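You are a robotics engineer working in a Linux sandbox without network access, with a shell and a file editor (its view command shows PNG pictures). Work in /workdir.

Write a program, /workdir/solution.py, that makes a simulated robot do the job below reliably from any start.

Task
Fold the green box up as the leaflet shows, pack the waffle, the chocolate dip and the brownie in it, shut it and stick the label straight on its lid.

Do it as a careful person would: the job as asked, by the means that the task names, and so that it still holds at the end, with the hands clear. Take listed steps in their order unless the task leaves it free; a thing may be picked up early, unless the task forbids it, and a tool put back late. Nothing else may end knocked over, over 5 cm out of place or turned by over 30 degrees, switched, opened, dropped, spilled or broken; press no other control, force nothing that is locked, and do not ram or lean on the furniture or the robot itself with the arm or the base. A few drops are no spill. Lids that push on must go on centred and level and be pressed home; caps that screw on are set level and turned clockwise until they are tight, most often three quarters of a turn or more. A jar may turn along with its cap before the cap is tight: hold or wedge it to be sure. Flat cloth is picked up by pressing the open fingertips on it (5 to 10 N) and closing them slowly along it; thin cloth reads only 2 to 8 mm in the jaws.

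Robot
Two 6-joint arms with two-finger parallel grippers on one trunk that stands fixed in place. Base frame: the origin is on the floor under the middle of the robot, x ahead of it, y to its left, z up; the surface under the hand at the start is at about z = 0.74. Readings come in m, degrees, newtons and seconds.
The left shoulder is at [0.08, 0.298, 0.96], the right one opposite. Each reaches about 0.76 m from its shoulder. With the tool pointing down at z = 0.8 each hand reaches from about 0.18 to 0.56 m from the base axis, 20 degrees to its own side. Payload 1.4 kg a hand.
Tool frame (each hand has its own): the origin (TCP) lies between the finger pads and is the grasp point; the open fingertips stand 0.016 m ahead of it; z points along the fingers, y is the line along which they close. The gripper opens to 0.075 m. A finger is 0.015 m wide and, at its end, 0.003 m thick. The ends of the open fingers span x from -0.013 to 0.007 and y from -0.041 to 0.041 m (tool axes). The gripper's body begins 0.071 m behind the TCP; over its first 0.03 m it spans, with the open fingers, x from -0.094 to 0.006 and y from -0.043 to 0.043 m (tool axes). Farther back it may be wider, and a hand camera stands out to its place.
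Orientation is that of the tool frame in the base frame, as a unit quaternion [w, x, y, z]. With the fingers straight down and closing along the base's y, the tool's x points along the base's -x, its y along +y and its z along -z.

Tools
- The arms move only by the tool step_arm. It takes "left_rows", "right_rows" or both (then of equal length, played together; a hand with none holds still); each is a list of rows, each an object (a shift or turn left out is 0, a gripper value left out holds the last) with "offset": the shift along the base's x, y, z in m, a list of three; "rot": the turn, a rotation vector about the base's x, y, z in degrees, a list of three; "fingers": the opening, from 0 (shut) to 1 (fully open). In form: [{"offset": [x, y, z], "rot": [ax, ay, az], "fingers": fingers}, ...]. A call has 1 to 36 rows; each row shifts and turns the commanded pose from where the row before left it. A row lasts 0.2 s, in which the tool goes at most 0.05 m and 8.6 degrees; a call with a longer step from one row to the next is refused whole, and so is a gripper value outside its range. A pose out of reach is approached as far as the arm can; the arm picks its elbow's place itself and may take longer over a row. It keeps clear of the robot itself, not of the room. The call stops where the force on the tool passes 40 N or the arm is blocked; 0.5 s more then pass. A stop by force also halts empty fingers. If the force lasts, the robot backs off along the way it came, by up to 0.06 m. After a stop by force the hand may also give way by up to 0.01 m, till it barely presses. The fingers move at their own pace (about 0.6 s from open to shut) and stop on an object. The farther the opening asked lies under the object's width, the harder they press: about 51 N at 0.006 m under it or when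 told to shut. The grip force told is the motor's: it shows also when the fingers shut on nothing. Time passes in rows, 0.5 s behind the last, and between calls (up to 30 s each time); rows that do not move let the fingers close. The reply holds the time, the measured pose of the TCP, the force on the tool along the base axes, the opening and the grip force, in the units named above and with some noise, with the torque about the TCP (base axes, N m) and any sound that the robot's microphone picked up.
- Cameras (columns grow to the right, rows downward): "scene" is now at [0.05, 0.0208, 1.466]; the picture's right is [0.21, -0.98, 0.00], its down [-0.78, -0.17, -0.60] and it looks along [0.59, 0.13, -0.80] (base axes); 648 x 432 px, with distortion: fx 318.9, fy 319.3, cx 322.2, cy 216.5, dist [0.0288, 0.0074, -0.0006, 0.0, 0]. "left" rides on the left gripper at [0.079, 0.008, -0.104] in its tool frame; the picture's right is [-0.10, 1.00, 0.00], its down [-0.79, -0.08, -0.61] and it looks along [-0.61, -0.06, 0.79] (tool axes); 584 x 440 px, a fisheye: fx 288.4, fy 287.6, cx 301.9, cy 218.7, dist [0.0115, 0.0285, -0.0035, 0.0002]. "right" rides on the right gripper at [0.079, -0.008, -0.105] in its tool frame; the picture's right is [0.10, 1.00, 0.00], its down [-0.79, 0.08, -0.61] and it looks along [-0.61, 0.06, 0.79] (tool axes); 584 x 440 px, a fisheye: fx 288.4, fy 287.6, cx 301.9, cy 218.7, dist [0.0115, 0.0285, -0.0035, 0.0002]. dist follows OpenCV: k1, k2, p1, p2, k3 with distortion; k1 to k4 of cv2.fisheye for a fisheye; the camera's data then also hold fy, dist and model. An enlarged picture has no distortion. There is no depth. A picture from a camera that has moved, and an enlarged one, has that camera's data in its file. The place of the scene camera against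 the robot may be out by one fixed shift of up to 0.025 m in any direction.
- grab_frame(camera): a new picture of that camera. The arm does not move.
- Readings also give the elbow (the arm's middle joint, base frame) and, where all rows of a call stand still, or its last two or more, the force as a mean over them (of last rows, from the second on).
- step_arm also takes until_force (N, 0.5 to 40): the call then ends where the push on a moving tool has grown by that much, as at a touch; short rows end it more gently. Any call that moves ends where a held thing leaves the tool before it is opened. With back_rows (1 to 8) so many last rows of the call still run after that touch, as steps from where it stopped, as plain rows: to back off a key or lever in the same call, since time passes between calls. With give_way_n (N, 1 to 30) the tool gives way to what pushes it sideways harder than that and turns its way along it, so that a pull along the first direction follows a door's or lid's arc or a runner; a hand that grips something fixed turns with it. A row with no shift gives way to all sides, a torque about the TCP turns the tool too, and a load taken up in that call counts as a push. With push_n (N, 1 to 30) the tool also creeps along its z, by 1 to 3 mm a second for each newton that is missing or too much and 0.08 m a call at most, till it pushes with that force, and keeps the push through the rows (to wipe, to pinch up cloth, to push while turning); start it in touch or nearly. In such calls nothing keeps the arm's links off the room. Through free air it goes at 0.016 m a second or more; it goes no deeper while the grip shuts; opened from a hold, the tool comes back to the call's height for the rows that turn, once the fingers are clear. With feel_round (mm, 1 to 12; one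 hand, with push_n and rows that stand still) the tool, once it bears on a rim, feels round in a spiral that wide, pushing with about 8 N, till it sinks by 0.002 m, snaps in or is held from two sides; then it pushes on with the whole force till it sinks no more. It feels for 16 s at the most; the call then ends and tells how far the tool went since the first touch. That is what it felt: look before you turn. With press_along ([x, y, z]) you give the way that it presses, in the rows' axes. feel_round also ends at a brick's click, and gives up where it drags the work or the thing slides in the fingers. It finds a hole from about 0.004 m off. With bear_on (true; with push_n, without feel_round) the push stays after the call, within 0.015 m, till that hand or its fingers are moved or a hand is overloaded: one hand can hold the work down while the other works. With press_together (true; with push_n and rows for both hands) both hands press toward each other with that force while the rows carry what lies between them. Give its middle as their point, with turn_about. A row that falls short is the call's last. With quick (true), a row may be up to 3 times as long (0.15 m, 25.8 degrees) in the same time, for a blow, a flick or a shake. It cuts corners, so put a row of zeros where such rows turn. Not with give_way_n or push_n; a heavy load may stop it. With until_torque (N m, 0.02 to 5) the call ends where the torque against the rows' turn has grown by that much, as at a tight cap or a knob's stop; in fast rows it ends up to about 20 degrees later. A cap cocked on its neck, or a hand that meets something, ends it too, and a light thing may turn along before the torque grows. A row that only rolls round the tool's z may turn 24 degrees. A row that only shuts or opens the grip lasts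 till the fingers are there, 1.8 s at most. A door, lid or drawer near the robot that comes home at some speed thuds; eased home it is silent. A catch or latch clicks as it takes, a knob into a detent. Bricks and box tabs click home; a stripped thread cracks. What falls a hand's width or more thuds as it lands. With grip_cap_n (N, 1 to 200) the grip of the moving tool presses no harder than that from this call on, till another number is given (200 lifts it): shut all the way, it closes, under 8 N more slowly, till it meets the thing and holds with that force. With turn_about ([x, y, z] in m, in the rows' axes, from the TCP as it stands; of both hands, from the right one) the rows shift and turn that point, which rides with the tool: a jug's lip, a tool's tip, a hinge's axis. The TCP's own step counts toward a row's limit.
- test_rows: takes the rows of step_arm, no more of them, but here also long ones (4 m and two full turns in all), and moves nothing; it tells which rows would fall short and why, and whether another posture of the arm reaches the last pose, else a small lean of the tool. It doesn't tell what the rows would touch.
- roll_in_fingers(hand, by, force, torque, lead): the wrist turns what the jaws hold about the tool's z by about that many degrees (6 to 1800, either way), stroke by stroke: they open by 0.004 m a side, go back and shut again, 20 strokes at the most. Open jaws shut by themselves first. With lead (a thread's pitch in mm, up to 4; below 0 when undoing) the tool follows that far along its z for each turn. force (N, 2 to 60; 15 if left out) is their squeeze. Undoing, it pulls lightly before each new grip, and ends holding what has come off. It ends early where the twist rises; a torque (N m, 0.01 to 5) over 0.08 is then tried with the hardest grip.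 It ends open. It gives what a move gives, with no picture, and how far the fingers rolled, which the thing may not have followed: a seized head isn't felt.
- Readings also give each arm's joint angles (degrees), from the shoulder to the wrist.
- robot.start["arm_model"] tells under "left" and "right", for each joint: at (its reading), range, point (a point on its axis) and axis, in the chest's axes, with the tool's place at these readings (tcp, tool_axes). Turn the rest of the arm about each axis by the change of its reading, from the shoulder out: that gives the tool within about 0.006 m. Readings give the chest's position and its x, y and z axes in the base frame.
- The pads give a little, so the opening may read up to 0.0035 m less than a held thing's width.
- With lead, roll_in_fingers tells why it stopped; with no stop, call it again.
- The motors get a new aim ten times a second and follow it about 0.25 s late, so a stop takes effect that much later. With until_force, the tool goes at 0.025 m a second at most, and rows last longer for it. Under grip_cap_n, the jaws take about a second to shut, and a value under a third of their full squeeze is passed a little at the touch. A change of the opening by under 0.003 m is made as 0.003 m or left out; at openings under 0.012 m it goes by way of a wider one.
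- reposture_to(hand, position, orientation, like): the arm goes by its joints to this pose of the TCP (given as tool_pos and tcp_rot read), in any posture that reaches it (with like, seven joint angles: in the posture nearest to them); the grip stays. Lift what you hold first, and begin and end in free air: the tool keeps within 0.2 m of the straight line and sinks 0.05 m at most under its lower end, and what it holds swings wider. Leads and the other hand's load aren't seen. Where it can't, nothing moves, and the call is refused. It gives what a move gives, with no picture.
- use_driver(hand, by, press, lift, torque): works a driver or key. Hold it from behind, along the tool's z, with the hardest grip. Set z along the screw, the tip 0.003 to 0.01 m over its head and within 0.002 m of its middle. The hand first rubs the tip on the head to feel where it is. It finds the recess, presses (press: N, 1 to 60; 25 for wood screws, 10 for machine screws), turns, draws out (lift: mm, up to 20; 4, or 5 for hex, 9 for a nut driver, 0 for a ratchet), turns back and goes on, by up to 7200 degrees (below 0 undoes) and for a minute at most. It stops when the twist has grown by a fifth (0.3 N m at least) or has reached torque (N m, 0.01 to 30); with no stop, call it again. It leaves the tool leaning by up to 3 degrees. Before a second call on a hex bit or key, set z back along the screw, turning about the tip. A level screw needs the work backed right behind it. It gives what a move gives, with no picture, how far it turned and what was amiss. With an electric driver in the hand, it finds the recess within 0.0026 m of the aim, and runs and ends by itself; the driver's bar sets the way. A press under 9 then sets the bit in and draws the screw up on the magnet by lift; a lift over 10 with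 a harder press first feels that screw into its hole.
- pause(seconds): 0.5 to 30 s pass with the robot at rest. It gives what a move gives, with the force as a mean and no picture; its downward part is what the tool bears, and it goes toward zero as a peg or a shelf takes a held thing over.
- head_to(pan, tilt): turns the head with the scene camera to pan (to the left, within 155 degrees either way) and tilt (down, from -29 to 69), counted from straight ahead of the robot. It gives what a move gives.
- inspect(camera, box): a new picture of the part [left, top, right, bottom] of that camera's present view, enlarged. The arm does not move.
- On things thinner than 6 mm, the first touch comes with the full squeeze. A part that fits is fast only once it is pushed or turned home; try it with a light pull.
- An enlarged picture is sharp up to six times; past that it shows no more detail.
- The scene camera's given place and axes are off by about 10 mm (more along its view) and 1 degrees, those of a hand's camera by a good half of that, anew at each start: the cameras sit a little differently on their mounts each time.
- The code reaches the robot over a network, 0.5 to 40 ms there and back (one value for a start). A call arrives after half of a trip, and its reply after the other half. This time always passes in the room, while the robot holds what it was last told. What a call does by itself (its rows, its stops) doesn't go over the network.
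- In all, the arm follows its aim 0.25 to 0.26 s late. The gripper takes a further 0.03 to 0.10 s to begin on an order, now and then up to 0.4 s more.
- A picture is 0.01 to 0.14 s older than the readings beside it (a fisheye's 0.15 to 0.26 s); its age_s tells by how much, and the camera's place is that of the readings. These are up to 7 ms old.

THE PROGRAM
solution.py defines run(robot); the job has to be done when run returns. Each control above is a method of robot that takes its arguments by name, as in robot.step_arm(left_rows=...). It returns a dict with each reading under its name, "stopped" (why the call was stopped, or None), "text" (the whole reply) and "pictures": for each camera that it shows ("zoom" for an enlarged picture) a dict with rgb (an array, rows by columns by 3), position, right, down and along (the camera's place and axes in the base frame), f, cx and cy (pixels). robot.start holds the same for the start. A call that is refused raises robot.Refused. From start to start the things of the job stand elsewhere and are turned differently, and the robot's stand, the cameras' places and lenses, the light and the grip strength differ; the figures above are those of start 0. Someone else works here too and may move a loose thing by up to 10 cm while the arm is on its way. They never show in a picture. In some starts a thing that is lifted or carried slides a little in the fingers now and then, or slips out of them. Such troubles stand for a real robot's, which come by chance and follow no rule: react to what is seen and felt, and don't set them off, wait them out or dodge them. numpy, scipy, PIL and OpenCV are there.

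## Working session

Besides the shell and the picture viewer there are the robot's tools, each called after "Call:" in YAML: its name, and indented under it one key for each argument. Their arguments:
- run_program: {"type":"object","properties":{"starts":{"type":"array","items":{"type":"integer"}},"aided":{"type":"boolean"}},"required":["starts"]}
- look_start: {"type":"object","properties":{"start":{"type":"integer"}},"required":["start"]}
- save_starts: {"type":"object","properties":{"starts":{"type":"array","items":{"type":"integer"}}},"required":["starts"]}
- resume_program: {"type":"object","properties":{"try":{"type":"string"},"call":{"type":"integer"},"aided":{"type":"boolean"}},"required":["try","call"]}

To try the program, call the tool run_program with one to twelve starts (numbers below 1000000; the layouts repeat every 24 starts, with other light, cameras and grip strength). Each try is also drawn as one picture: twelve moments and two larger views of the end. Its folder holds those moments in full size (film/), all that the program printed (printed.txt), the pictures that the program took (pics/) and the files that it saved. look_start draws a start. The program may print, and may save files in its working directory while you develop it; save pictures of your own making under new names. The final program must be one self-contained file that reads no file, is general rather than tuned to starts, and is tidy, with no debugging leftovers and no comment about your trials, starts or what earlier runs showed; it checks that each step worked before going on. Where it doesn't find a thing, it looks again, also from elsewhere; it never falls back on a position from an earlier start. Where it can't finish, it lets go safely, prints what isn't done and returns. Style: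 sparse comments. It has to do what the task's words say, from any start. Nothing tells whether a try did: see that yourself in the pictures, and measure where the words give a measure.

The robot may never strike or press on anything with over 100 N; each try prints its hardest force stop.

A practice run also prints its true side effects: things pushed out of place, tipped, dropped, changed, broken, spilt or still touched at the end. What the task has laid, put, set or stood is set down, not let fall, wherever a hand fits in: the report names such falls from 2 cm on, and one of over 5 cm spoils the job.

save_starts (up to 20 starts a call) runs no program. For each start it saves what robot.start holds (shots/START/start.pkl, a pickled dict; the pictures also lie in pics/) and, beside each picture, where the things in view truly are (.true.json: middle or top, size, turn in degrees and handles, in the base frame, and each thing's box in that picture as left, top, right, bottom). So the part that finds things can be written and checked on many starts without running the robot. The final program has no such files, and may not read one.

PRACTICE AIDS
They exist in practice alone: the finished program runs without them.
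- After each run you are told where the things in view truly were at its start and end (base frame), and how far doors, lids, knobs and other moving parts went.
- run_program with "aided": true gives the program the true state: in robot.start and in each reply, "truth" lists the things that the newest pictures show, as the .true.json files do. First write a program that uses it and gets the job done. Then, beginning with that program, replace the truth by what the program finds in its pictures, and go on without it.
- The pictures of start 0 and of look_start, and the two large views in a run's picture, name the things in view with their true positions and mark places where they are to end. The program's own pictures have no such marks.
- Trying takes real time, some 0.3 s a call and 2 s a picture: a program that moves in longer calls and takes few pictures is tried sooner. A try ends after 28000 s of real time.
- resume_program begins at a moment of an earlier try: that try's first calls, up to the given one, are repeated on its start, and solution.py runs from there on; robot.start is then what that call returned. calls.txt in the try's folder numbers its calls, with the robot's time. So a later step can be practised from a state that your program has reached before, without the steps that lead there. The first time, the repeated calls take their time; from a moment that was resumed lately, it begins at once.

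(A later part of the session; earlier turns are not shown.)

```bash
cd /workdir && cat src/00_head.py src/10_model.py src/20_arm.py
```

```text
import re
from itertools import chain, islice

import numpy as np
import cv2
from scipy.ndimage import map_coordinates
from scipy.optimize import least_squares
from scipy.spatial import cKDTree
from scipy.spatial.transform import Rotation

HANDS = ("left", "right")
TABLE = 0.74


# ---------------------------------------------------------------- geometry

def unit(v):
    v = np.asarray(v, float)
    return v / (np.linalg.norm(v) + 1e-12)


def expm(w):
    return cv2.Rodrigues(np.asarray(w, float))[0]


def logm(R):
    return Rotation.from_matrix(R).as_rotvec()


def rx(deg):
    return expm([np.radians(deg), 0, 0])


def ry(deg):
    return expm([0, np.radians(deg), 0])


def rz(deg):
    return expm([0, 0, np.radians(deg)])


def pose(p=(0, 0, 0), R=None):
    T = np.eye(4)
    T[:3, 3] = p
    if R is not None:
        T[:3, :3] = R
    return T


def inv(T):
    return pose(-T[:3, :3].T @ T[:3, 3], T[:3, :3].T)


def apply(T, P):
    return np.asarray(P, float) @ T[:3, :3].T + T[:3, 3]


def hinge(point, axis, rad):
    R = expm(np.asarray(axis, float) * rad)
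    return pose(point - R @ point, R)


def blend(A, B, s):
    turn = logm(B[:3, :3] @ A[:3, :3].T)
    return pose(A[:3, 3] + s * (B[:3, 3] - A[:3, 3]), expm(s * turn) @ A[:3, :3])


def gap(A, B):
    return np.linalg.norm(B[:3, 3] - A[:3, 3]), np.degrees(np.linalg.norm(logm(B[:3, :3] @ A[:3, :3].T)))


def polar(degrees, radius):
    return radius * np.cos(np.radians(degrees)), radius * np.sin(np.radians(degrees))


def tan(degrees):
    return np.tan(np.radians(degrees))


def wrap(deg):
    return (deg + 180.0) % 360.0 - 180.0


def read_pose(reply, hand):
    w, x, y, z = reply[hand + "_tcp_rot"]
    return pose(reply[hand + "_tool_pos"], Rotation.from_quat([x, y, z, w]).as_matrix())


DOWN = np.diag([-1.0, 1.0, -1.0])
REAL_JOINTS = [0, 1, 3, 4, 5, 6]


def read_joints(reply, hand):
    return np.radians(np.array(reply[hand + "_joint angles"], float)[REAL_JOINTS])


class Chain:
    """Kinematics of one arm, in the base frame."""

    def __init__(self, start, hand):
        m = start["arm_model"][hand]
        chest = pose(start["chest position"], np.array(start["chest axes"], float).T)
        self.zero = np.radians(np.array(m["at"], float)[REAL_JOINTS])
        self.low, self.high = np.radians(np.array(m["range"], float)[REAL_JOINTS]).T
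        self.points = apply(chest, np.array(m["point"], float)[REAL_JOINTS])
        self.axes = np.array([chest[:3, :3] @ unit(a) for a in np.array(m["axis"], float)[REAL_JOINTS]])
        R = Rotation.from_matrix(np.array(m["tool_axes"], float).T).as_matrix()
        self.home = chest @ pose(m["tcp"], R)

    def frames(self, q):
        T, points, axes = np.eye(4), np.zeros((6, 3)), np.zeros((6, 3))
        for i in range(6):
            points[i] = T[:3, :3] @ self.points[i] + T[:3, 3]
            axes[i] = T[:3, :3] @ self.axes[i]
            T = T @ hinge(self.points[i], self.axes[i], q[i] - self.zero[i])
        return T @ self.home, points, axes

    def fk(self, q):
        return self.frames(q)[0]

    def jacobian(self, q):
        T, points, axes = self.frames(q)
        return T, np.vstack([np.cross(axes, T[:3, 3] - points).T, axes.T])

    def ik(self, goal, q, margin=(0.0, 0.0), stiff=0.15):
        low, high = self.low + margin[0], self.high - margin[1]
        q = np.array(q, float)
        weight = np.array([1, 1, 1, stiff, stiff, stiff])
        for _ in range(40):
            T, J = self.jacobian(q)
            e = np.r_[goal[:3, 3] - T[:3, 3], logm(goal[:3, :3] @ T[:3, :3].T)] * weight
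            J = J * weight[:, None]
            for _ in range(3):
                dq = np.linalg.solve(J.T @ J + 2e-5 * np.eye(6), J.T @ e)
                stuck = ((q <= low) & (dq < 0)) | ((q >= high) & (dq > 0))
                if not stuck.any():
                    break
                J[:, stuck] = 0
            before, q = q, np.clip(q + dq * min(1.0, 0.35 / (np.abs(dq).max() + 1e-9)), low, high)
            if np.abs(q - before).max() < 5e-5:
                break
        return q, np.abs(e).max()
# ---------------------------------------------------------------- the box
# Box frame: origin in the middle of its floor, x to its right, y toward the lid, z up.

def mirrored(points, sx=1, sy=1):
    return [(sx * x, sy * y) for x, y in points][::sx * sy]


def box_panels():
    """name: (parent, point on the crease, axis of folding, outline), in mm on the flat blank."""
    ear = [(100, 65), (152.5, 65), (156.3, 68.8), (156.3, 110.7), (131, 125), (100, 127)]
    wing = [(92.2, 132.7), (101.5, 133.7), (110.5, 137.5), (120.3, 144.3), (131.5, 155.5), (143, 171),
            (150.3, 182.5), (150.3, 221.5), (92.2, 242.5)]
    corner = [(87, 249.1), (87, 289), (85, 297.5), (79.5, 305.5), (73.5, 309.2), (65, 311)]
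    notch = [(-11, -129.3), (-9.5, -123.6), (-5.5, -119.6), (0, -118.1), (5.5, -119.6), (9.5, -123.6), (11, -129.3)]

    def rect(x0, x1, y0, y1):
        return [(x0, y0), (x1, y0), (x1, y1), (x0, y1)]

    panels = {
        "floor": (None, (0, 0), (1, 0), rect(-103.3, 103.3, -61.6, 61.6)),
        "front": ("floor", (0, -61.6), (-1, 0), [(-100, -129.3)] + notch + [(100, -129.3), (100, -61.6), (-100, -61.6)]),
        "back": ("floor", (0, 61.6), (1, 0), rect(-100, 100, 61.6, 129.7)),
        "lid": ("back", (0, 129.7), (1, 0), rect(-92.2, 92.2, 129.7, 249.1)),
        "tuck": ("lid", (0, 249.1), (1, 0), corner + mirrored(corner, -1)),
    }
    for s, side in ((-1, "L"), (1, "R")):
        axis = (0, -s)
        panels["fear" + side] = ("front", (100 * s, 0), axis, mirrored(ear, s, -1))
        panels["bear" + side] = ("back", (100 * s, 0), axis, mirrored(ear, s))
        panels["wing" + side] = ("lid", (92.2 * s, 0), axis, mirrored(wing, s))
        panels["outer" + side] = ("floor", (103.3 * s, 0), axis, mirrored(rect(103.3, 171.3, -62.7, 62.7), s))
        panels["top" + side] = ("outer" + side, (171.3 * s, 0), axis, mirrored(rect(171.3, 178.1, -58.2, 58.2), s))
        panels["inner" + side] = ("top" + side, (178.1 * s, 0), axis,
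                                  mirrored([(178.1, -58.2), (242.5, -55.5), (242.5, 55.5), (178.1, 58.2)], s))
    return {name: (parent, np.array([*point, 0]) / 1000, np.array([*axis, 0.0]),
                   np.array([(x, y, 0) for x, y in outline]) / 1000)
            for name, (parent, point, axis, outline) in panels.items()}


PANELS = box_panels()
CREASES = [name for name in PANELS if name != "floor"]
CARD = 0.0016


def panel_poses(T, angles):
    poses = {}
    for name, (parent, point, axis, _) in PANELS.items():
        poses[name] = T if parent is None else poses[parent] @ hinge(point, axis, np.radians(angles.get(name, 0.0)))
    return poses


def inside(outline, P):
    x, y = P[:, 0, None], P[:, 1, None]
    a, b = outline, np.roll(outline, -1, 0)
    dy = np.where(b[:, 1] == a[:, 1], 1e-12, b[:, 1] - a[:, 1])
    crossing = ((a[:, 1] > y) != (b[:, 1] > y)) & (x < a[:, 0] + (y - a[:, 1]) * (b[:, 0] - a[:, 0]) / dy)
    return crossing.sum(1) % 2 == 1


def edge_samples(step=0.005):
    """Points along every panel's outline: place, direction, panel, and whether it is a cut edge."""
    points, tangents, owners = [], [], []
    for k, (_, _, _, outline) in enumerate(PANELS.values()):
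        for a, b in zip(outline, np.roll(outline, -1, 0)):
            n = int(round(np.linalg.norm(b - a) / step))
            for i in range(n):
                points.append(a + (b - a) * (i + 0.5) / n)
                tangents.append(unit(b - a))
                owners.append(k)
    points, tangents = np.array(points), np.array(tangents)
    outward = np.cross(tangents, [0, 0, 1.0])
    cut = ~np.any([inside(p[3], points + 0.001 * outward) for p in PANELS.values()], 0)
    open_edge = ~np.any([inside(p[3], points + 0.006 * outward) for p in PANELS.values()], 0)
    return points, tangents, outward, np.array(owners), cut, open_edge


EDGE_POINT, EDGE_ALONG, EDGE_OUT, EDGE_OWNER, EDGE_CUT, EDGE_OPEN = edge_samples()
UPRIGHT = {name: 0.0 if name.startswith(("lid", "tuck", "wing")) else 90.0 for name in CREASES}


def grid(xs, ys):
    return np.array([(x, y, 0) for x in xs for y in ys], float)


def face_samples(outline, step=0.008):
    P = grid(*(np.linspace(a + 2e-4, b - 2e-4, int((b - a) / step) + 2) for a, b in zip(outline.min(0)[:2], outline.max(0)[:2])))
    return P[inside(outline, P)]


FACES = {name: face_samples(panel[3]) for name, panel in PANELS.items()}


def box_points(B, angles):
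    return np.concatenate([apply(T, FACES[name]) for name, T in panel_poses(B, angles).items()])


# ---------------------------------------------------------------- cameras

class View:
    """A picture with its camera; T maps camera axes (right, down, along) to the base frame."""

    def __init__(self, picture):
        self.rgb = np.asarray(picture["rgb"])
        R = np.array([picture["right"], picture["down"], picture["along"]], float).T
        self.T = pose(picture["position"], Rotation.from_matrix(R).as_matrix())
        self.f = np.array([picture["f"], picture.get("fy", picture["f"])], float)
        self.c = np.array([picture["cx"], picture["cy"]], float)
        self.model = picture.get("model")
        self.dist = np.array(picture.get("dist", np.zeros(5)), float)
        self.size = np.array(self.rgb.shape[1::-1])
        self.smooth = cv2.GaussianBlur(self.rgb.astype(np.float32), (0, 0), 0.7)
        r, g, b = np.moveaxis(self.smooth, -1, 0)
        self.light = (r + g + b) / 3
        self.green = g - (r + b) / 2
        self.greenness = np.minimum(g - r, 1.6 * (g - b)) / (g + 12)

    def project(self, P, T=None):
        T = self.T if T is None else T
        d = (np.asarray(P, float) - T[:3, 3]) @ T[:3, :3]
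        k = self.dist
        if self.model == "fisheye":
            r = np.hypot(d[..., 0], d[..., 1]) + 1e-12
            t = np.minimum(np.arctan2(r, d[..., 2]), 1.7)
            m = d[..., :2] * (t * (1 + t**2 * (k[0] + t**2 * (k[1] + t**2 * (k[2] + t**2 * k[3])))) / r)[..., None]
        else:
            m = d[..., :2] / np.maximum(d[..., 2:], 1e-3)
            if self.model:
                x, y = m[..., 0], m[..., 1]
                r2 = np.minimum(x * x + y * y, 3.0)
                s = 1 + r2 * (k[0] + r2 * (k[1] + r2 * k[4]))
                m = np.stack([x * s + 2 * k[2] * x * y + k[3] * (r2 + 2 * x * x),
                              y * s + k[2] * (r2 + 2 * y * y) + 2 * k[3] * x * y], -1)
        return m * self.f + self.c

    def rays(self, pixels):
        m = ((np.asarray(pixels, float) - self.c) / self.f).reshape(-1, 1, 2)
        if self.model == "fisheye":
            m = cv2.fisheye.undistortPoints(m, np.eye(3), self.dist[:4])
        elif self.model:
            m = cv2.undistortPoints(m, np.eye(3), self.dist)
        d = np.c_[m.reshape(-1, 2), np.ones(len(m))] @ self.T[:3, :3].T
        return d / np.linalg.norm(d, axis=1, keepdims=True)

    def on_plane(self, pixels, z):
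        d = self.rays(pixels)
        return self.T[:3, 3] + d * ((z - self.T[2, 3]) / np.minimum(d[:, 2], -1e-3))[:, None]

    def within(self, pixels, border=3):
        ok = np.all((pixels > border) & (pixels < self.size - 1 - border), -1)
        if self.model == "fisheye":
            ok &= np.linalg.norm((pixels - self.c) / self.f, axis=-1) < 1.02
        return ok

    def sample(self, layer, pixels):
        return map_coordinates(layer, [pixels[..., 1], pixels[..., 0]], order=1, mode="nearest")


def nudge(T, x):
    return pose(T[:3, 3] + x[:3], expm(x[3:6]) @ T[:3, :3])
# ---------------------------------------------------------------- arms

class Trouble(Exception):
    pass


FRICTION = np.radians([0.15, 1.1, 0.85, 0.6, 0.65, 0.55])
PLAY = np.radians([-0.12, -0.06, 0.02, -0.05, -0.14, -0.2])
SAG = np.radians([0.0, 0.04, 0.05, 0.5, 0.1, 0.04])
SOFTNESS = 1 / np.array([80.0, 80.0, 80.0, 10.5, 10.5, 10.5])
OPEN = 0.075
TIP = np.array([0.0, 0.0, 0.016])
PALM = np.array([0.0, 0.0, -0.071])
HAND = np.array([(x, y * s, z) for s in (-1, 1) for x, y, z in (
    (0, 40, 16), (7, 58, -60), (-94, 43, -71), (-94, 43, -101), (94, 22, -92), (94, 22, -120))]) / 1000
# Balls that stand for the hand: place in the tool frame, then the radius kept from the trunk and from the other arm.
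BALLS = np.array([(0, 0, 0, -58, 17), (3, 38, 12, -54, 5), (3, -38, 12, -54, 5), (-45, 0, -86, 1, 15),
                  (-85, 35, -86, -31, 16), (-85, -35, -86, -31, 16), (0, 35, -86, -33, 8), (0, -35, -86, -33, 8),
                  (79, 0, -104, -39, 14), (-44, 0, -140, -35, 31), (40, 0, -120, -53, 10),
                  (0, 0, 0, -25, 34), (0, 0, 0, -19, 46), (0, 0, 0, -5, 51)]) / 1000


# Balls that enclose the hand: place in the tool frame and radius.
HULL = np.array([(x, y, -90, 23) for x in (-74, -44, -14) for y in (-24, 24)]
                + [(-44, 0, -128, 36), (-44, 0, -165, 36), (79, 0, -106, 23), (40, 0, -120, 14)]
                + [(x, y * s, z, r) for s in (-1, 1) for x, y, z, r in ((0, 30, 6, 12), (-8, 30, -22, 15), (-14, 30, -50, 18), (-46, 30, -56, 16))]) / 1000


def beyond(a, b):
    return np.hypot(np.maximum(a, 0), np.maximum(b, 0)) + np.minimum(np.maximum(a, b), 0)


class Arm:
    """One arm: what it was told, where its motors are, and where the tool then truly is."""

    def __init__(self, start, hand):
        self.hand = hand
        self.side = -1 if hand == "left" else 1
        self.chain = Chain(start, hand)
        self.told = read_pose(start, hand)
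        self.q = read_joints(start, hand)
        self.aim = self.q.copy()
        self.way = np.zeros(6)
        self.trim = np.zeros(6)
        self.load = np.zeros(3)
        self.contact = TIP
        self.strain = np.zeros(6)
        self.offsets = np.zeros(6)
        self.base = np.eye(4)
        self.mount = inv(self.told) @ View(start["pictures"][hand]).T
        self.goal = self.true_pose(self.q)
        self.read(start)

    def read(self, reply):
        self.q = self.chain.ik(read_pose(reply, self.hand), read_joints(reply, self.hand))[0]
        self.force = np.array(reply[self.hand + "_wrist_force"], float)
        self.width = reply[self.hand + "_grip_width"]

    def gravity(self, q):
        T, P, A = self.chain.frames(q)
        links = [((P[1] + P[2]) / 2, 1.5), ((P[2] + P[3]) / 2, 1.0), ((P[3] + P[4]) / 2, 0.45),
                 ((P[4] + P[5]) / 2, 0.4), (apply(T, [-0.04, 0, -0.09]), 0.75)]
        places = np.array([p for p, _ in links])
        weights = 9.81 * np.array([m for _, m in links])
        torque = np.zeros(6)
        for i in range(1, 6):
            lever = weights[i - 1:] @ (places[i - 1:] - P[i])
            torque[i] = A[i, 1] * lever[0] - A[i, 0] * lever[1]
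        return torque

    def flex(self, q, way):
        return SAG * (self.gravity(q) - self.strain) + PLAY * way

    def true_pose(self, q):
        return self.base @ self.chain.fk(q + self.offsets + self.flex(q, self.way))

    @property
    def T(self):
        return self.true_pose(self.q)

    @property
    def lag(self):
        return apply(self.goal, TIP) - apply(self.T, TIP)

    def solve(self, T, q):
        """Motor angles that put the tool at T, and by how much they miss it."""
        goal = inv(self.base) @ T
        for _ in range(2):
            shift = self.offsets + SAG * self.gravity(q)
            q, miss = self.chain.ik(goal, q + shift, (-0.06, -0.06))
            q = q - shift
        over = np.maximum(self.chain.low + 0.02 - q, q - self.chain.high + 0.02).max()
        return np.clip(q, self.chain.low, self.chain.high), max(miss, 0.15 * over)

    def command(self):
        q = self.aim + (FRICTION - PLAY) * self.way + self.trim + (SOFTNESS + SAG) * self.strain
        return self.chain.fk(np.clip(q, self.chain.low, self.chain.high))

    def step_to(self, T, load, ease=2.0):
        """The command that brings the tool to T and has it push there with the force `load`."""
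        q, miss = self.solve(T, self.aim)
        if miss > 0.001:
            q = self.nearest(T, self.aim, 0.35)
            d, a = gap(self.true_pose(q), T)
            if d > 0.012 or a > 20:
                raise Trouble("a place is out of the %s arm's reach" % self.hand)
        strain = self.chain.jacobian(q)[1].T @ np.r_[load, np.cross(T[:3, :3] @ self.contact, load)]
        change = q - self.aim + 0.5 * SOFTNESS * (strain - self.strain)
        self.way = np.clip(self.way + np.clip(change / np.radians(0.1), -ease, ease), -1, 1)
        self.trim *= np.exp(-np.abs(q - self.aim) / np.radians(8))
        self.aim, self.goal, self.load, self.strain = q, T, load, strain
        return self.command()

    def correct(self):
        """Shift the command so that joints stuck short of their aim get there."""
        error = self.aim - PLAY * self.way + SAG * self.strain - self.q
        off = np.abs(error) > np.radians([0.08, 0.08, 0.08, 0.2, 0.2, 0.4])
        turning = off & (error * self.way < 0.5 * np.abs(error))
        self.trim = np.clip(self.trim + np.where(off, error, 0) * np.where(turning, 0.0, 1.0), -0.03, 0.03)
        self.trim = np.where(turning, 0.5 * self.trim - 0.15 * FRICTION * np.sign(error), self.trim)
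        self.way = np.where(off, np.sign(error), self.way)
        return self.command()

    def eased(self, T, axis, elbow=50):
        """T, leaned about this axis through the fingertips as far as it takes to keep the elbow bent."""
        tip, start = apply(T, TIP), np.r_[self.aim[0], 0.9, 1.3, 0.7, self.aim[4:]]
        for lean in range(0, 40, 2):
            leaned = hinge(tip, axis, np.radians(lean)) @ T
            q, miss = self.solve(leaned, start)
            if miss < 0.001 and q[2] > np.radians(elbow):
                break
        return leaned

    def nearest(self, T, q, shy=1.0):
        """Motor angles well inside their ranges that bring the tool to T's place, turned as nearly like it as can be."""
        margin = shy * np.radians([[3, 3, 22, 4, 4, 3], [3, 3, 4, 4, 4, 3]])
        shift = self.offsets + SAG * self.gravity(q)
        return self.chain.ik(inv(self.base) @ T, q + shift, margin, 0.03)[0] - shift

    def route(self, stops):
        """Joint angles along straight lines through free air, bent where the joints can't follow them."""
        path, A = [self.aim], self.goal
        for B in stops:
            last, turns = self.nearest(B, self.posture(B)), path[-1:]
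            for T in line(A, B, 0.04, 7.0):
                turns.append(self.nearest(T, turns[-1]))
            if np.abs(turns[-1] - last).max() > 0.2 or np.abs(np.diff(turns, axis=0)).max() > 0.35:
                turns = np.linspace(path[-1], last, int(np.abs(last - path[-1]).max() / 0.1) + 2)
            path += list(turns[1:])
            A = self.true_pose(path[-1])
        return path[1:]

    def posture(self, T):
        """A first guess at the joints for T."""
        x, y, _ = T[:3, 3] - 0.15 * T[:3, 2] - self.chain.points[0]
        turn = np.arctan2(y, x)
        out, across = rz(np.degrees(turn))[:, :2].T @ T[:3, 2]
        q = np.r_[self.side * turn, 0.7, 1.5, 0.9 - np.arctan2(out, -T[2, 2]), np.arccos(self.side * across), 0]
        R = self.chain.fk(q)[:3, :3].T @ T[:3, :3]
        q[5] = self.side * np.arctan2(R[1, 0], R[0, 0])
        return self.chain.ik(T, np.clip(q, self.chain.low, self.chain.high))[0]

    def balls(self, q):
        T, P, _ = self.chain.frames(q)
        return np.r_[apply(T, BALLS[:-3, :3]), P[3:5], [(3 * P[3] + P[2]) / 4]]

    def hull(self, q):
        """Centres and radii of balls that enclose the hand and the forearm."""
        T, P, A = self.chain.frames(q)
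        arm = [P[4] - self.side * d * A[4] for d in (0, 0.025, 0.05)] + [P[3] + k * (P[2] - P[3]) for k in (0, 0.2, 0.4)]
        return np.r_[apply(T, HULL[:, :3]), arm], np.r_[HULL[:, 3], [0.036] * 3, [0.046] * 3]

    def room(self, q, obstacles):
        centres, radii = self.hull(q)
        return (obstacles.query(centres)[0] - radii).min()

    def comfort(self, T, q=None):
        """Joints for T, and the least room (degrees or mm) to the joints' ends, the trunk and the table."""
        q, miss = self.solve(T, self.posture(T) if q is None else q)
        if miss > 0.001:
            return q, -10 - 1000 * miss
        x, y, z = self.balls(q).T
        trunk = np.minimum(beyond(x - 0.224, z - 0.911), beyond(np.hypot(x - 0.065, np.abs(y) - 0.3) - 0.118, z - 1.064))
        joints = np.degrees(np.minimum(q - self.chain.low, self.chain.high - q)) - [0, 0, 25, 0, 12, 0]
        return q, min(joints.min(), 1000 * (trunk - BALLS[:, 3]).min() - 10, 1000 * (z[-3:].min() - TABLE) - 45,
                      1000 * (apply(T, HAND[np.abs(HAND[:, 2]) > 0.05])[:, 2].min() - TABLE) - 3)

    def restart(self, reply):
        """After a stop the robot aims at where the arm is."""
        self.told, self.aim = read_pose(reply, self.hand), self.q.copy()
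        self.way, self.trim, self.strain, self.load = np.zeros(6), np.zeros(6), np.zeros(6), np.zeros(3)
        self.goal = self.T

    def reaches(self, poses, q=None):
        q = self.aim if q is None else q
        for T in poses:
            q, miss = self.solve(T, q)
            if miss > 0.001:
                return None
        return q


def line(A, B, step=0.03, turn=6.0):
    d, a = gap(A, B)
    n = int(max(1, np.ceil(d / step), np.ceil(a / turn)))
    return [blend(A, B, (i + 1) / n) for i in range(n)]


def through(A, poses, step=0.03, turn=6.0):
    path = []
    for B in poses:
        path += line(A, B, step, turn)
        A = B
    return path


def shifted(T, d):
    return pose(T[:3, 3] + d, T[:3, :3])


def raised(T, dz):
    return shifted(T, [0, 0, dz])


def lifted(T, clear):
    """T, raised till all of the hand is this high over the table."""
    return raised(T, max(0.0, TABLE + clear - apply(T, HAND)[:, 2].min()))


SHORTFALL = re.compile(r"(left|right) hand out of reach.*?\(row (\d+):.*?short by ([\d.]+) m and ([\d.]+) deg")


def as_row(A, B, fingers):
    row = {"offset": (B[:3, 3] - A[:3, 3]).tolist(), "rot": np.degrees(logm(B[:3, :3] @ A[:3, :3].T)).tolist()}
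    return row if fingers is None else {**row, "fingers": float(fingers)}


class Rig:
    """The robot: plays paths of true tool poses on either or both arms."""

    def __init__(self, robot):
        self.robot = robot
        self.left, self.right = self.arms = [Arm(robot.start, hand) for hand in HANDS]
        self.reply = robot.start
        self.clicks = 0

    def other(self, arm):
        return self.right if arm is self.left else self.left

    def take(self, reply):
        self.reply = reply
        self.clicks += sum(row.count("click") for row in reply["text"].splitlines() if row.startswith("heard"))
        for arm in self.arms:
            arm.read(reply)

    def send(self, commands, skips=8, **options):
        """commands: {arm: [(commanded pose, fingers), ...]}, all equally long. False if the robot stopped or fell short."""
        tracks = {arm: [(arm.told, None)] for arm in commands}
        for stage in zip(*commands.values()):
            gaps = [gap(track[-1][0], T) for track, (T, _) in zip(tracks.values(), stage)]
            n = int(max(max(1, np.ceil(d / 0.049), np.ceil(a / 8.4)) for d, a in gaps))
            for track, (T, fingers) in zip(tracks.values(), stage):
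                track += [(blend(track[-1][0], T, (i + 1) / n), fingers) for i in range(n)]
        total = len(track) - 1
        count = min(total, 36)
        self.take(self.robot.step_arm(**{arm.hand + "_rows": [as_row(A, *b) for (A, _), b in zip(track, track[1:count + 1])]
                                         for arm, track in tracks.items()}, **options))
        if self.reply["stopped"]:
            holding = {arm: (arm.goal, arm.load) for arm in self.arms if arm not in commands}
            for arm in self.arms:
                arm.restart(self.reply)
            for arm, (T, load) in holding.items():
                self.play({arm: [T] * 3}, loads={arm: load})
            return False
        short = {hand: (int(row), 1000 * float(d) + float(a)) for hand, row, d, a in SHORTFALL.findall(self.reply["text"])}
        count = min([count] + [row for row, _ in short.values()])
        for arm, track in tracks.items():
            before, arm.told = track[count - 1][0], track[count][0]
            if arm.hand in short:
                arm.told = blend(arm.told, before, min(1.0, short[arm.hand][1] / (gap(before, arm.told) @ np.array([1000, 1]) + 0.01)))
        if short and not skips:
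            for arm in commands:
                arm.restart(self.reply)
                arm.told = tracks[arm][count - 1][0]
            raise Trouble("the arms can't follow a path")
        if count < total:
            return self.send({arm: track[count + 1:] for arm, track in tracks.items()}, skips - bool(short), **options)
        return not short

    def play(self, paths, fingers=None, loads={}, ease=2.0, **options):
        """paths: {arm: [true poses]}, one pose a row; the shorter one waits at its end. Loads change evenly."""
        n = max(len(p) for p in paths.values())
        commands, before = {}, [dict(vars(arm)) for arm in self.arms]
        for arm in {*paths, *loads}:
            path = list(paths.get(arm, [arm.goal]))
            path += path[-1:] * (n - len(path))
            f = fingers.get(arm) if isinstance(fingers, dict) else fingers if arm in paths else None
            ramp = np.linspace(arm.load, np.asarray(loads.get(arm, arm.load), float), n + 1)[1:]
            try:
                steps = [arm.step_to(T, load, ease) for T, load in zip(path, ramp)]
            except Trouble:
                for each, state in zip(self.arms, before):
                    vars(each).update(state)
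                raise
            commands[arm] = list(zip(steps, f if np.ndim(f) else [f] * n))
        return self.send(commands, **options)

    def bear(self, loads, rows=4):
        return self.play({arm: [arm.goal] * rows for arm in loads}, loads=loads)

    def settle(self, arms, tolerance=0.001, tries=4):
        for _ in range(tries):
            late = [arm for arm in arms if gap(arm.T, arm.goal)[0] > tolerance]
            if not late:
                break
            self.send({arm: [(arm.correct(), None)] * 2 for arm in late})

    def go(self, goals, fingers=None, step=0.035, turn=6.5, tolerance=None, **options):
        """goals: {arm: pose or list of poses}, joined by straight lines."""
        paths = {arm: through(arm.goal, g if isinstance(g, list) else [g], step, turn) for arm, g in goals.items()}
        done = self.play(paths, fingers, **options)
        if done and tolerance:
            self.settle(list(goals), tolerance)
        return done

    def grip(self, arm, fingers, **options):
        for _ in range(3):
            before = arm.width
            self.send({arm: [(arm.told, fingers)] * 3}, **options)
            if abs(arm.width - before) < 0.002 or abs(arm.width - fingers * OPEN) < 0.004:
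                break
```

```bash
cd /workdir && cat src/30_calib.py src/50_job.py src/55_slide.py
```

```text
# ---------------------------------------------------------------- finding the blank, calibrating

def find_blank(view):
    """Rough pose of the flat blank, and how well its outline matches."""
    cell = 0.005
    xs, ys = np.arange(-0.2, 1.15, cell), np.arange(-0.85, 0.85, cell)
    grid = np.stack([*np.meshgrid(xs, ys), np.full((len(ys), len(xs)), TABLE)], -1)
    pixels = view.project(grid)
    green = ((view.sample(view.greenness, pixels) > 0.17) & view.within(pixels)).astype(np.float32)
    half, best = 66, (-1, None)
    for yaw in range(0, 360, 4):
        shape = np.zeros((2 * half + 1,) * 2, np.uint8)
        for _, _, _, outline in PANELS.values():
            cv2.fillPoly(shape, [np.round((outline @ rz(yaw).T)[:, :2] / cell + half).astype(np.int32)], 1)
        rim = cv2.dilate(shape, np.ones((9, 9), np.uint8)) - shape
        score = cv2.matchTemplate(green, shape.astype(np.float32) - rim, cv2.TM_CCORR) / shape.sum()
        row, col = np.unravel_index(score.argmax(), score.shape)
        if score[row, col] > best[0]:
            best = score[row, col], pose([xs[col + half], ys[row + half], TABLE + CARD], rz(yaw))
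    return best[1], best[0]


def outline_points(view, T, B, reach):
    """Where the blank's outline shows in the picture, near where it is expected."""
    P = apply(B, EDGE_POINT[EDGE_OPEN])
    p = view.project(P, T)
    along = view.project(P + 1e-3 * EDGE_ALONG[EDGE_OPEN] @ B[:3, :3].T, T) - p
    outward = view.project(P + 1e-3 * EDGE_OUT[EDGE_OPEN] @ B[:3, :3].T, T) - p
    n = np.c_[-along[:, 1], along[:, 0]] / (np.linalg.norm(along, axis=1, keepdims=True) + 1e-9)
    n *= np.sign(np.sum(n * outward, 1))[:, None]
    s = np.arange(-reach - 3, reach + 3.01, 0.5)
    scan = p[:, None] + n[:, None] * s[None, :, None]
    green, hue, light = (view.sample(layer, scan) for layer in (view.green, view.greenness, view.light))
    fall = green[:, 4:-8] - green[:, 8:-4]
    onto_table = (hue[:, :-12] > 0.15) & (hue[:, 12:] < 0.12) & (light[:, 12:] > 0.75 * light[:, :-12])
    i = np.argmax(fall * onto_table, 1)
    k = np.arange(len(P))
    good = (fall[k, i] > 5) & onto_table[k, i] & view.within(p, 6) & (i > 0) & (i < fall.shape[1] - 1)
    i = np.clip(i, 1, fall.shape[1] - 2)
    a, b, c = fall[k, i - 1], fall[k, i], fall[k, i + 1]
    offset = s[6:-6][i] + 0.5 * np.clip(0.5 * (a - c) / np.minimum(a - 2 * b + c, -1e-6), -1, 1)
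    return EDGE_POINT[EDGE_OPEN][good], (p + n * offset[:, None])[good], n[good]


def camera_from_blank(view, B, reaches=(30, 20, 10, 5, 3, 2)):
    """The camera's pose in the blank's frame, or None."""
    T = view.T
    for reach in reaches:
        P, seen, n = outline_points(view, T, B, reach)
        if len(P) < 60:
            return None
        P = apply(B, P)
        fit = least_squares(lambda x: np.r_[np.sum((view.project(P, nudge(T, x)) - seen) * n, 1), x * reach * 4],
                            np.zeros(6), loss="cauchy", f_scale=max(0.5, reach / 5), x_scale=[1, 1, 1, 4, 4, 4])
        T = nudge(T, fit.x)
    return inv(B) @ T if len(P) > 120 and np.median(np.abs(fit.fun)) < 0.35 else None


TIP_SEEN = np.array([[0.0042, -0.0393, 0.016], [0.0042, 0.0393, 0.016]])


def fingertips(views, mount):
    """The two open fingertips' pixels in a hand camera."""
    light = np.median([v.light for v in views], 0)
    tips = []
    for guess in views[0].project(TIP_SEEN, mount):
        x, y = np.round(guess).astype(int)
        patch = cv2.resize(light[y - 28:y + 29, x - 28:x + 29], None, fx=4, fy=4, interpolation=cv2.INTER_CUBIC)
        dark = (patch < (np.percentile(patch, 3) + np.percentile(patch, 60)) / 2).astype(np.uint8)
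        count, labels, stats, _ = cv2.connectedComponentsWithStats(dark)
        if count < 2:
            return None
        rows, cols = np.nonzero(labels == 1 + stats[1:, cv2.CC_STAT_AREA].argmax())
        if rows.min() < 4:
            return None
        tips.append((np.array([cols[rows < rows.min() + 6].mean(), rows.min() - 0.5]) + 0.5) / 4 - 0.5 + [x - 28, y - 28])
    return np.array(tips)


def calibrate(arms, sights, tips, scene_in_blank, scene_given, B):
    """Fit both arms' joint offsets, bases and camera mounts, and the blank's place, to the sights of the blank."""
    flex = {arm: [arm.flex(q, way) for q, way, _, _ in sights[arm]] for arm in arms}

    def unpack(x):
        blank = pose(B[:3, 3] + [x[0], x[1], 0], expm([0, 0, x[2]]) @ B[:3, :3])
        parts = []
        for arm, y in zip(arms, x[3:].reshape(2, 18)):
            shoulder = pose(arm.chain.points[1])
            parts.append((y[:6], nudge(shoulder, y[6:12]) @ inv(shoulder), nudge(arm.mount, y[12:]), y))
        return blank, parts

    def difference(A, C):
        return np.r_[(A[:3, 3] - C[:3, 3]) * 1000, logm(A[:3, :3] @ C[:3, :3].T) * 180]

    def residuals(x):
        blank, parts = unpack(x)
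        r = [difference(blank @ scene_in_blank, scene_given) * [0.05, 0.05, 0.05, 0.2, 0.2, 0.2]]
        for arm, (offsets, base, mount, y) in zip(arms, parts):
            for (q, _, seen, _), bend in zip(sights[arm], flex[arm]):
                r.append(difference(base @ arm.chain.fk(q + offsets + bend) @ mount, blank @ seen))
            if tips[arm] is not None:
                r.append((sights[arm][0][3].project(TIP_SEEN, mount) - tips[arm]).ravel())
            r.append(y * np.repeat([30, 30, 120, 60, 70, 70], 3))
        return np.concatenate(r)

    fit = least_squares(residuals, np.zeros(39), loss="soft_l1", x_scale=0.01)
    blank, parts = unpack(fit.x)
    for arm, (offsets, base, mount, _) in zip(arms, parts):
        arm.offsets, arm.base, arm.mount = offsets, base, mount
        arm.goal = arm.true_pose(arm.aim)
    return blank, fit


def slid(B, x):
    return pose(B[:3, 3] + [x[0], x[1], 0], expm([0, 0, x[2]]) @ B[:3, :3])


def fit_flat(view, B, reaches=(20, 10, 5, 3)):
    """The flat blank's place on the table, refined from its outline; None if it isn't there."""
    for reach in reaches:
        P, seen, n = outline_points(view, view.T, B, reach)
        if len(P) < 60:
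            return None
        fit = least_squares(lambda x: np.sum((view.project(apply(slid(B, x), P)) - seen) * n, 1),
                            np.zeros(3), loss="cauchy", f_scale=max(0.5, reach / 5), x_scale=[1, 1, 5])
        B = slid(B, fit.x)
    return B if np.median(np.abs(fit.fun)) < 1.0 else None
# ---------------------------------------------------------------- the job

def tool(tip, along, camera):
    """Tool pose with the fingertips at tip, the fingers along `along` and the camera's side toward `camera`."""
    z = unit(along)
    x = unit(np.asarray(camera, float) - z * np.dot(camera, z))
    R = np.array([x, np.cross(z, x), z]).T
    return pose(np.asarray(tip, float) - R @ TIP, R)


def mm(*values):
    return np.array(values, float) / 1000


class Cell(Rig):
    """The robot with its cameras."""

    def __init__(self, robot):
        super().__init__(robot)
        self.scene_fix = np.eye(4)
        self.B = None
        self.angles = {}

    def force(self, *newtons):
        return self.B[:3, :3] @ np.array(newtons, float)

    def rest_pose(self, arm):
        return pose([0.24, -0.47 * arm.side, 0.99], rz(-25 * arm.side) @ DOWN)

    def obstacles(self):
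        return cKDTree(box_points(self.B, self.angles))

    def transit(self, arm, first, last):
        """Poses from here to `first`, and on to `last` by a way that keeps the arm off the box's raised panels."""
        if self.B is None:
            return [arm.true_pose(q) for q in arm.route([first, last])]
        obstacles = self.obstacles()
        A, C = first[:3, 3], last[:3, 3]
        near, out = min(A[0], C[0], self.B[0, 3]), -arm.side * max(-arm.side * A[1], -arm.side * C[1])
        ways = [[]] + [[pose([max(near - back, 0.28), out - arm.side * wide, max(A[2], C[2]) + up], blend(first, last, s)[:3, :3])]
                       for back, wide, up in ((0.03, 0, 0), (0.07, 0.04, 0.02), (0.11, 0.09, 0.04)) for s in (1, 0)]
        ways += [[shifted(first, [-back, 0, up]), shifted(last, [-back, 0, up])] for back, up in ((0.04, 0.03), (0, 0.07))]
        best = -np.inf, None
        for via in ways:
            path = arm.route([first, *via, last])
            rooms = np.array([arm.room(q, obstacles) for q in path])
            start = np.argmin([gap(arm.true_pose(q), first) @ np.array([1, 0.001]) for q in path])
            spare = rooms[start:].min() - min(0.014, rooms[start] - 0.003, rooms[-1] - 0.003)
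            best = max(best, (spare, path), key=lambda b: b[0])
            if spare >= 0:
                break
        self.trace_route(arm, len(via), best[0], rooms)
        return [arm.true_pose(q) for q in best[1]]

    def park(self, arms=None, fingers=None):
        self.play({arm: self.transit(arm, lifted(arm.goal, 0.16), self.rest_pose(arm)) for arm in arms or self.arms}, fingers)

    def approach(self, arm, T, fingers, clear=0.11, tolerance=0.0015):
        """Up, across at a height of `clear` over the table, and down to T, slowly at the end."""
        path = self.transit(arm, lifted(arm.goal, clear), lifted(raised(T, 0.025), clear))
        path += line(path[-1], raised(T, 0.025), 0.04, 7) + line(raised(T, 0.025), T, 0.006)
        if self.play({arm: path}, fingers, {arm: np.zeros(3)}) and tolerance:
            self.settle([arm], tolerance)

    def scene(self):
        view = View(self.robot.grab_frame(camera="scene")["pictures"]["scene"])
        view.T = self.scene_fix @ view.T
        return view

    def zoom(self, points, margin=12):
        """An enlarged scene picture of these points."""
        pixels = self.wide.project(points)
        low = np.maximum(pixels.min(0) - margin, 0)
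        high = np.minimum(pixels.max(0) + margin, self.wide.size - 1)
        view = View(self.robot.inspect(camera="scene", box=[int(v) for v in (*low, *high)])["pictures"]["zoom"])
        view.T = self.scene_fix @ view.T
        return view

    def hand_view(self, arm):
        view = View(self.robot.grab_frame(camera=arm.hand)["pictures"][arm.hand])
        view.T = arm.T @ arm.mount
        return view

    def sight_poses(self, arm, B):
        """Varied poses from which the hand's camera sees the blank."""
        rng = np.random.default_rng(3)
        middle = apply(B, mm(0, 50, 0))
        poses = []
        for roll in (-75, -50, -25, 0, 0, 25, 50, 75, 95):
            for _ in range(300):
                R = (rx(arm.side * rng.uniform(-5, 50)) @ ry(rng.uniform(-40, 15))
                     @ rz(arm.side * (roll + rng.uniform(-12, 12))) @ DOWN)
                T = pose([rng.uniform(0.28, 0.48), -arm.side * rng.uniform(-0.06, 0.2), rng.uniform(0.865, 0.90)], R)
                eye = T @ arm.mount
                look = eye[:3, 2]
                spot = eye[:3, 3] + look * (TABLE - eye[2, 3]) / min(look[2], -0.01)
                if (look[2] < -0.55 and eye[2, 3] > 0.9 and np.linalg.norm(spot - middle) < 0.15
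                        and arm.reaches(line(poses[-1] if poses else self.rest_pose(arm), T, 0.1, 25)) is not None):
                    poses.append(T)
                    break
        return poses

    def calibrate(self):
        self.robot.head_to(pan=0, tilt=57)
        self.park(fingers=1.0)
        self.scene_fix = np.eye(4)
        self.wide = self.scene()
        given = self.wide.T
        B, match = find_blank(self.wide)
        scene_in_blank = camera_from_blank(self.wide, B)
        if scene_in_blank is None:
            raise Trouble("the flat box was not found")
        sights, tips = {}, {}
        for arm in self.arms:
            sights[arm] = []
            for T in self.sight_poses(arm, B):
                self.play({arm: line(arm.goal, T, 0.045, 7.5) + [T]})
                view = self.hand_view(arm)
                seen = camera_from_blank(view, B)
                if seen is not None:
                    sights[arm].append((arm.q.copy(), arm.way.copy(), seen, view))
            self.park([arm])
            tips[arm] = fingertips([s[3] for s in sights[arm]], arm.mount)
        self.B, fit = calibrate(self.arms, sights, tips, scene_in_blank, given, B)
        self.scene_fix = self.B @ scene_in_blank @ inv(given)
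        self.wide.T = self.scene_fix @ given
        note("calibrated", [len(s) for s in sights.values()], [t is not None for t in tips.values()], np.median(np.abs(fit.fun)))
# ---------------------------------------------------------------- sliding the blank

HUB = mm(0, 45, 0)
# Near the panels' corners the table holds the blank least against a fingertip that presses on it.
SPOTS = mm(*[(s * u, v, 0) for s in (-1, 1) for u, v in (
    (88, -117), (90, -61), (90, 61), (82, 130), (76, 249), (175, 46), (175, -46), (128, 92), (128, -92), (120, 195))])


def yaw_of(T):
    return np.degrees(np.arctan2(T[1, 0], T[0, 0]))


class Slider(Cell):
    def pressing(self, arm, point):
        return arm.eased(tool(point, (0.1, 0.3 * arm.side, -1), (-1, 0, 0)), np.array([0, -1.0, 0]))

    def drag_tracks(self, poses):
        """Two spots of the blank, well apart, that the left and the right hand can follow through these poses."""
        tracks = np.array([apply(B, SPOTS) for B in poses])
        costs = []
        for arm in self.arms:
            reach = np.linalg.norm(tracks[..., :2] - arm.chain.points[0, :2], axis=-1)
            costs.append((np.maximum(reach - 0.43, 0) + 5 * np.maximum(max(0.31, self.table_front + 0.025) - tracks[..., 0], 0)
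                          + 5 * np.maximum(0.1 - distance(self.feeder, FEEDER, tracks), 0)).max(0) + self.tried)
        apart = tracks[:, :, None] - tracks[:, None]
        cost = (costs[0][:, None] + costs[1] + 3 * np.maximum(0.15 - apart[..., 1].min(0), 0)
                - 0.3 * np.minimum(np.linalg.norm(apart[0], axis=-1), 0.3))
        chosen = list(np.unravel_index(cost.argmin(), cost.shape))
        self.tried[chosen] += 0.008
        return {arm: tracks[:, k] for arm, k in zip(self.arms, chosen)}

    def drag(self, route):
        """Presses two fingertips on the blank and takes it through these poses."""
        tracks = self.drag_tracks([self.B] + through(self.B, route, 0.01, 3))
        paths = {arm: [self.pressing(arm, point) for point in track] for arm, track in tracks.items()}
        first = {arm: path[0] for arm, path in paths.items()}
        self.play({arm: self.transit(arm, lifted(arm.goal, 0.1), raised(T, 0.1)) + [raised(T, 0.06), raised(T, 0.025)]
                   for arm, T in first.items()}, 0.0, grip_cap_n=200)
        self.go(first, step=0.006)
        down = np.array([0, 0, -12.0])
        self.bear({arm: down for arm in self.arms}, 3)
        start = {arm: -arm.lag * [1, 1, 0] for arm in self.arms}
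        lead = dict(start)
        count = len(paths[self.left])
        for k in [*range(1, count, 6), *[count - 1] * 3]:
            self.play({arm: [shifted(T, lead[arm]) for T in path[k:k + 6]] + [shifted(path[k:k + 6][-1], lead[arm])] for arm, path in paths.items()},
                      loads={arm: down + 3.5 * unit(track[k] - track[k - 1]) for arm, track in tracks.items()})
            late = {arm: (arm.lag - lead[arm] + start[arm]) * [1, 1, 0] for arm in self.arms}
            self.trace("dragged %s" % np.round([1000 * np.linalg.norm(v) for v in late.values()]))
            lead = {arm: np.clip(lead[arm] + 0.8 * late[arm], -0.03, 0.03) for arm in self.arms}
            if k + 6 >= count and max(np.linalg.norm(v) for v in late.values()) < 0.003:
                break
        self.play({arm: [arm.T] * 3 + [raised(arm.T, dz) for dz in (0.01, 0.03)] for arm in self.arms},
                  loads={arm: np.zeros(3) for arm in self.arms})
        self.park()
```

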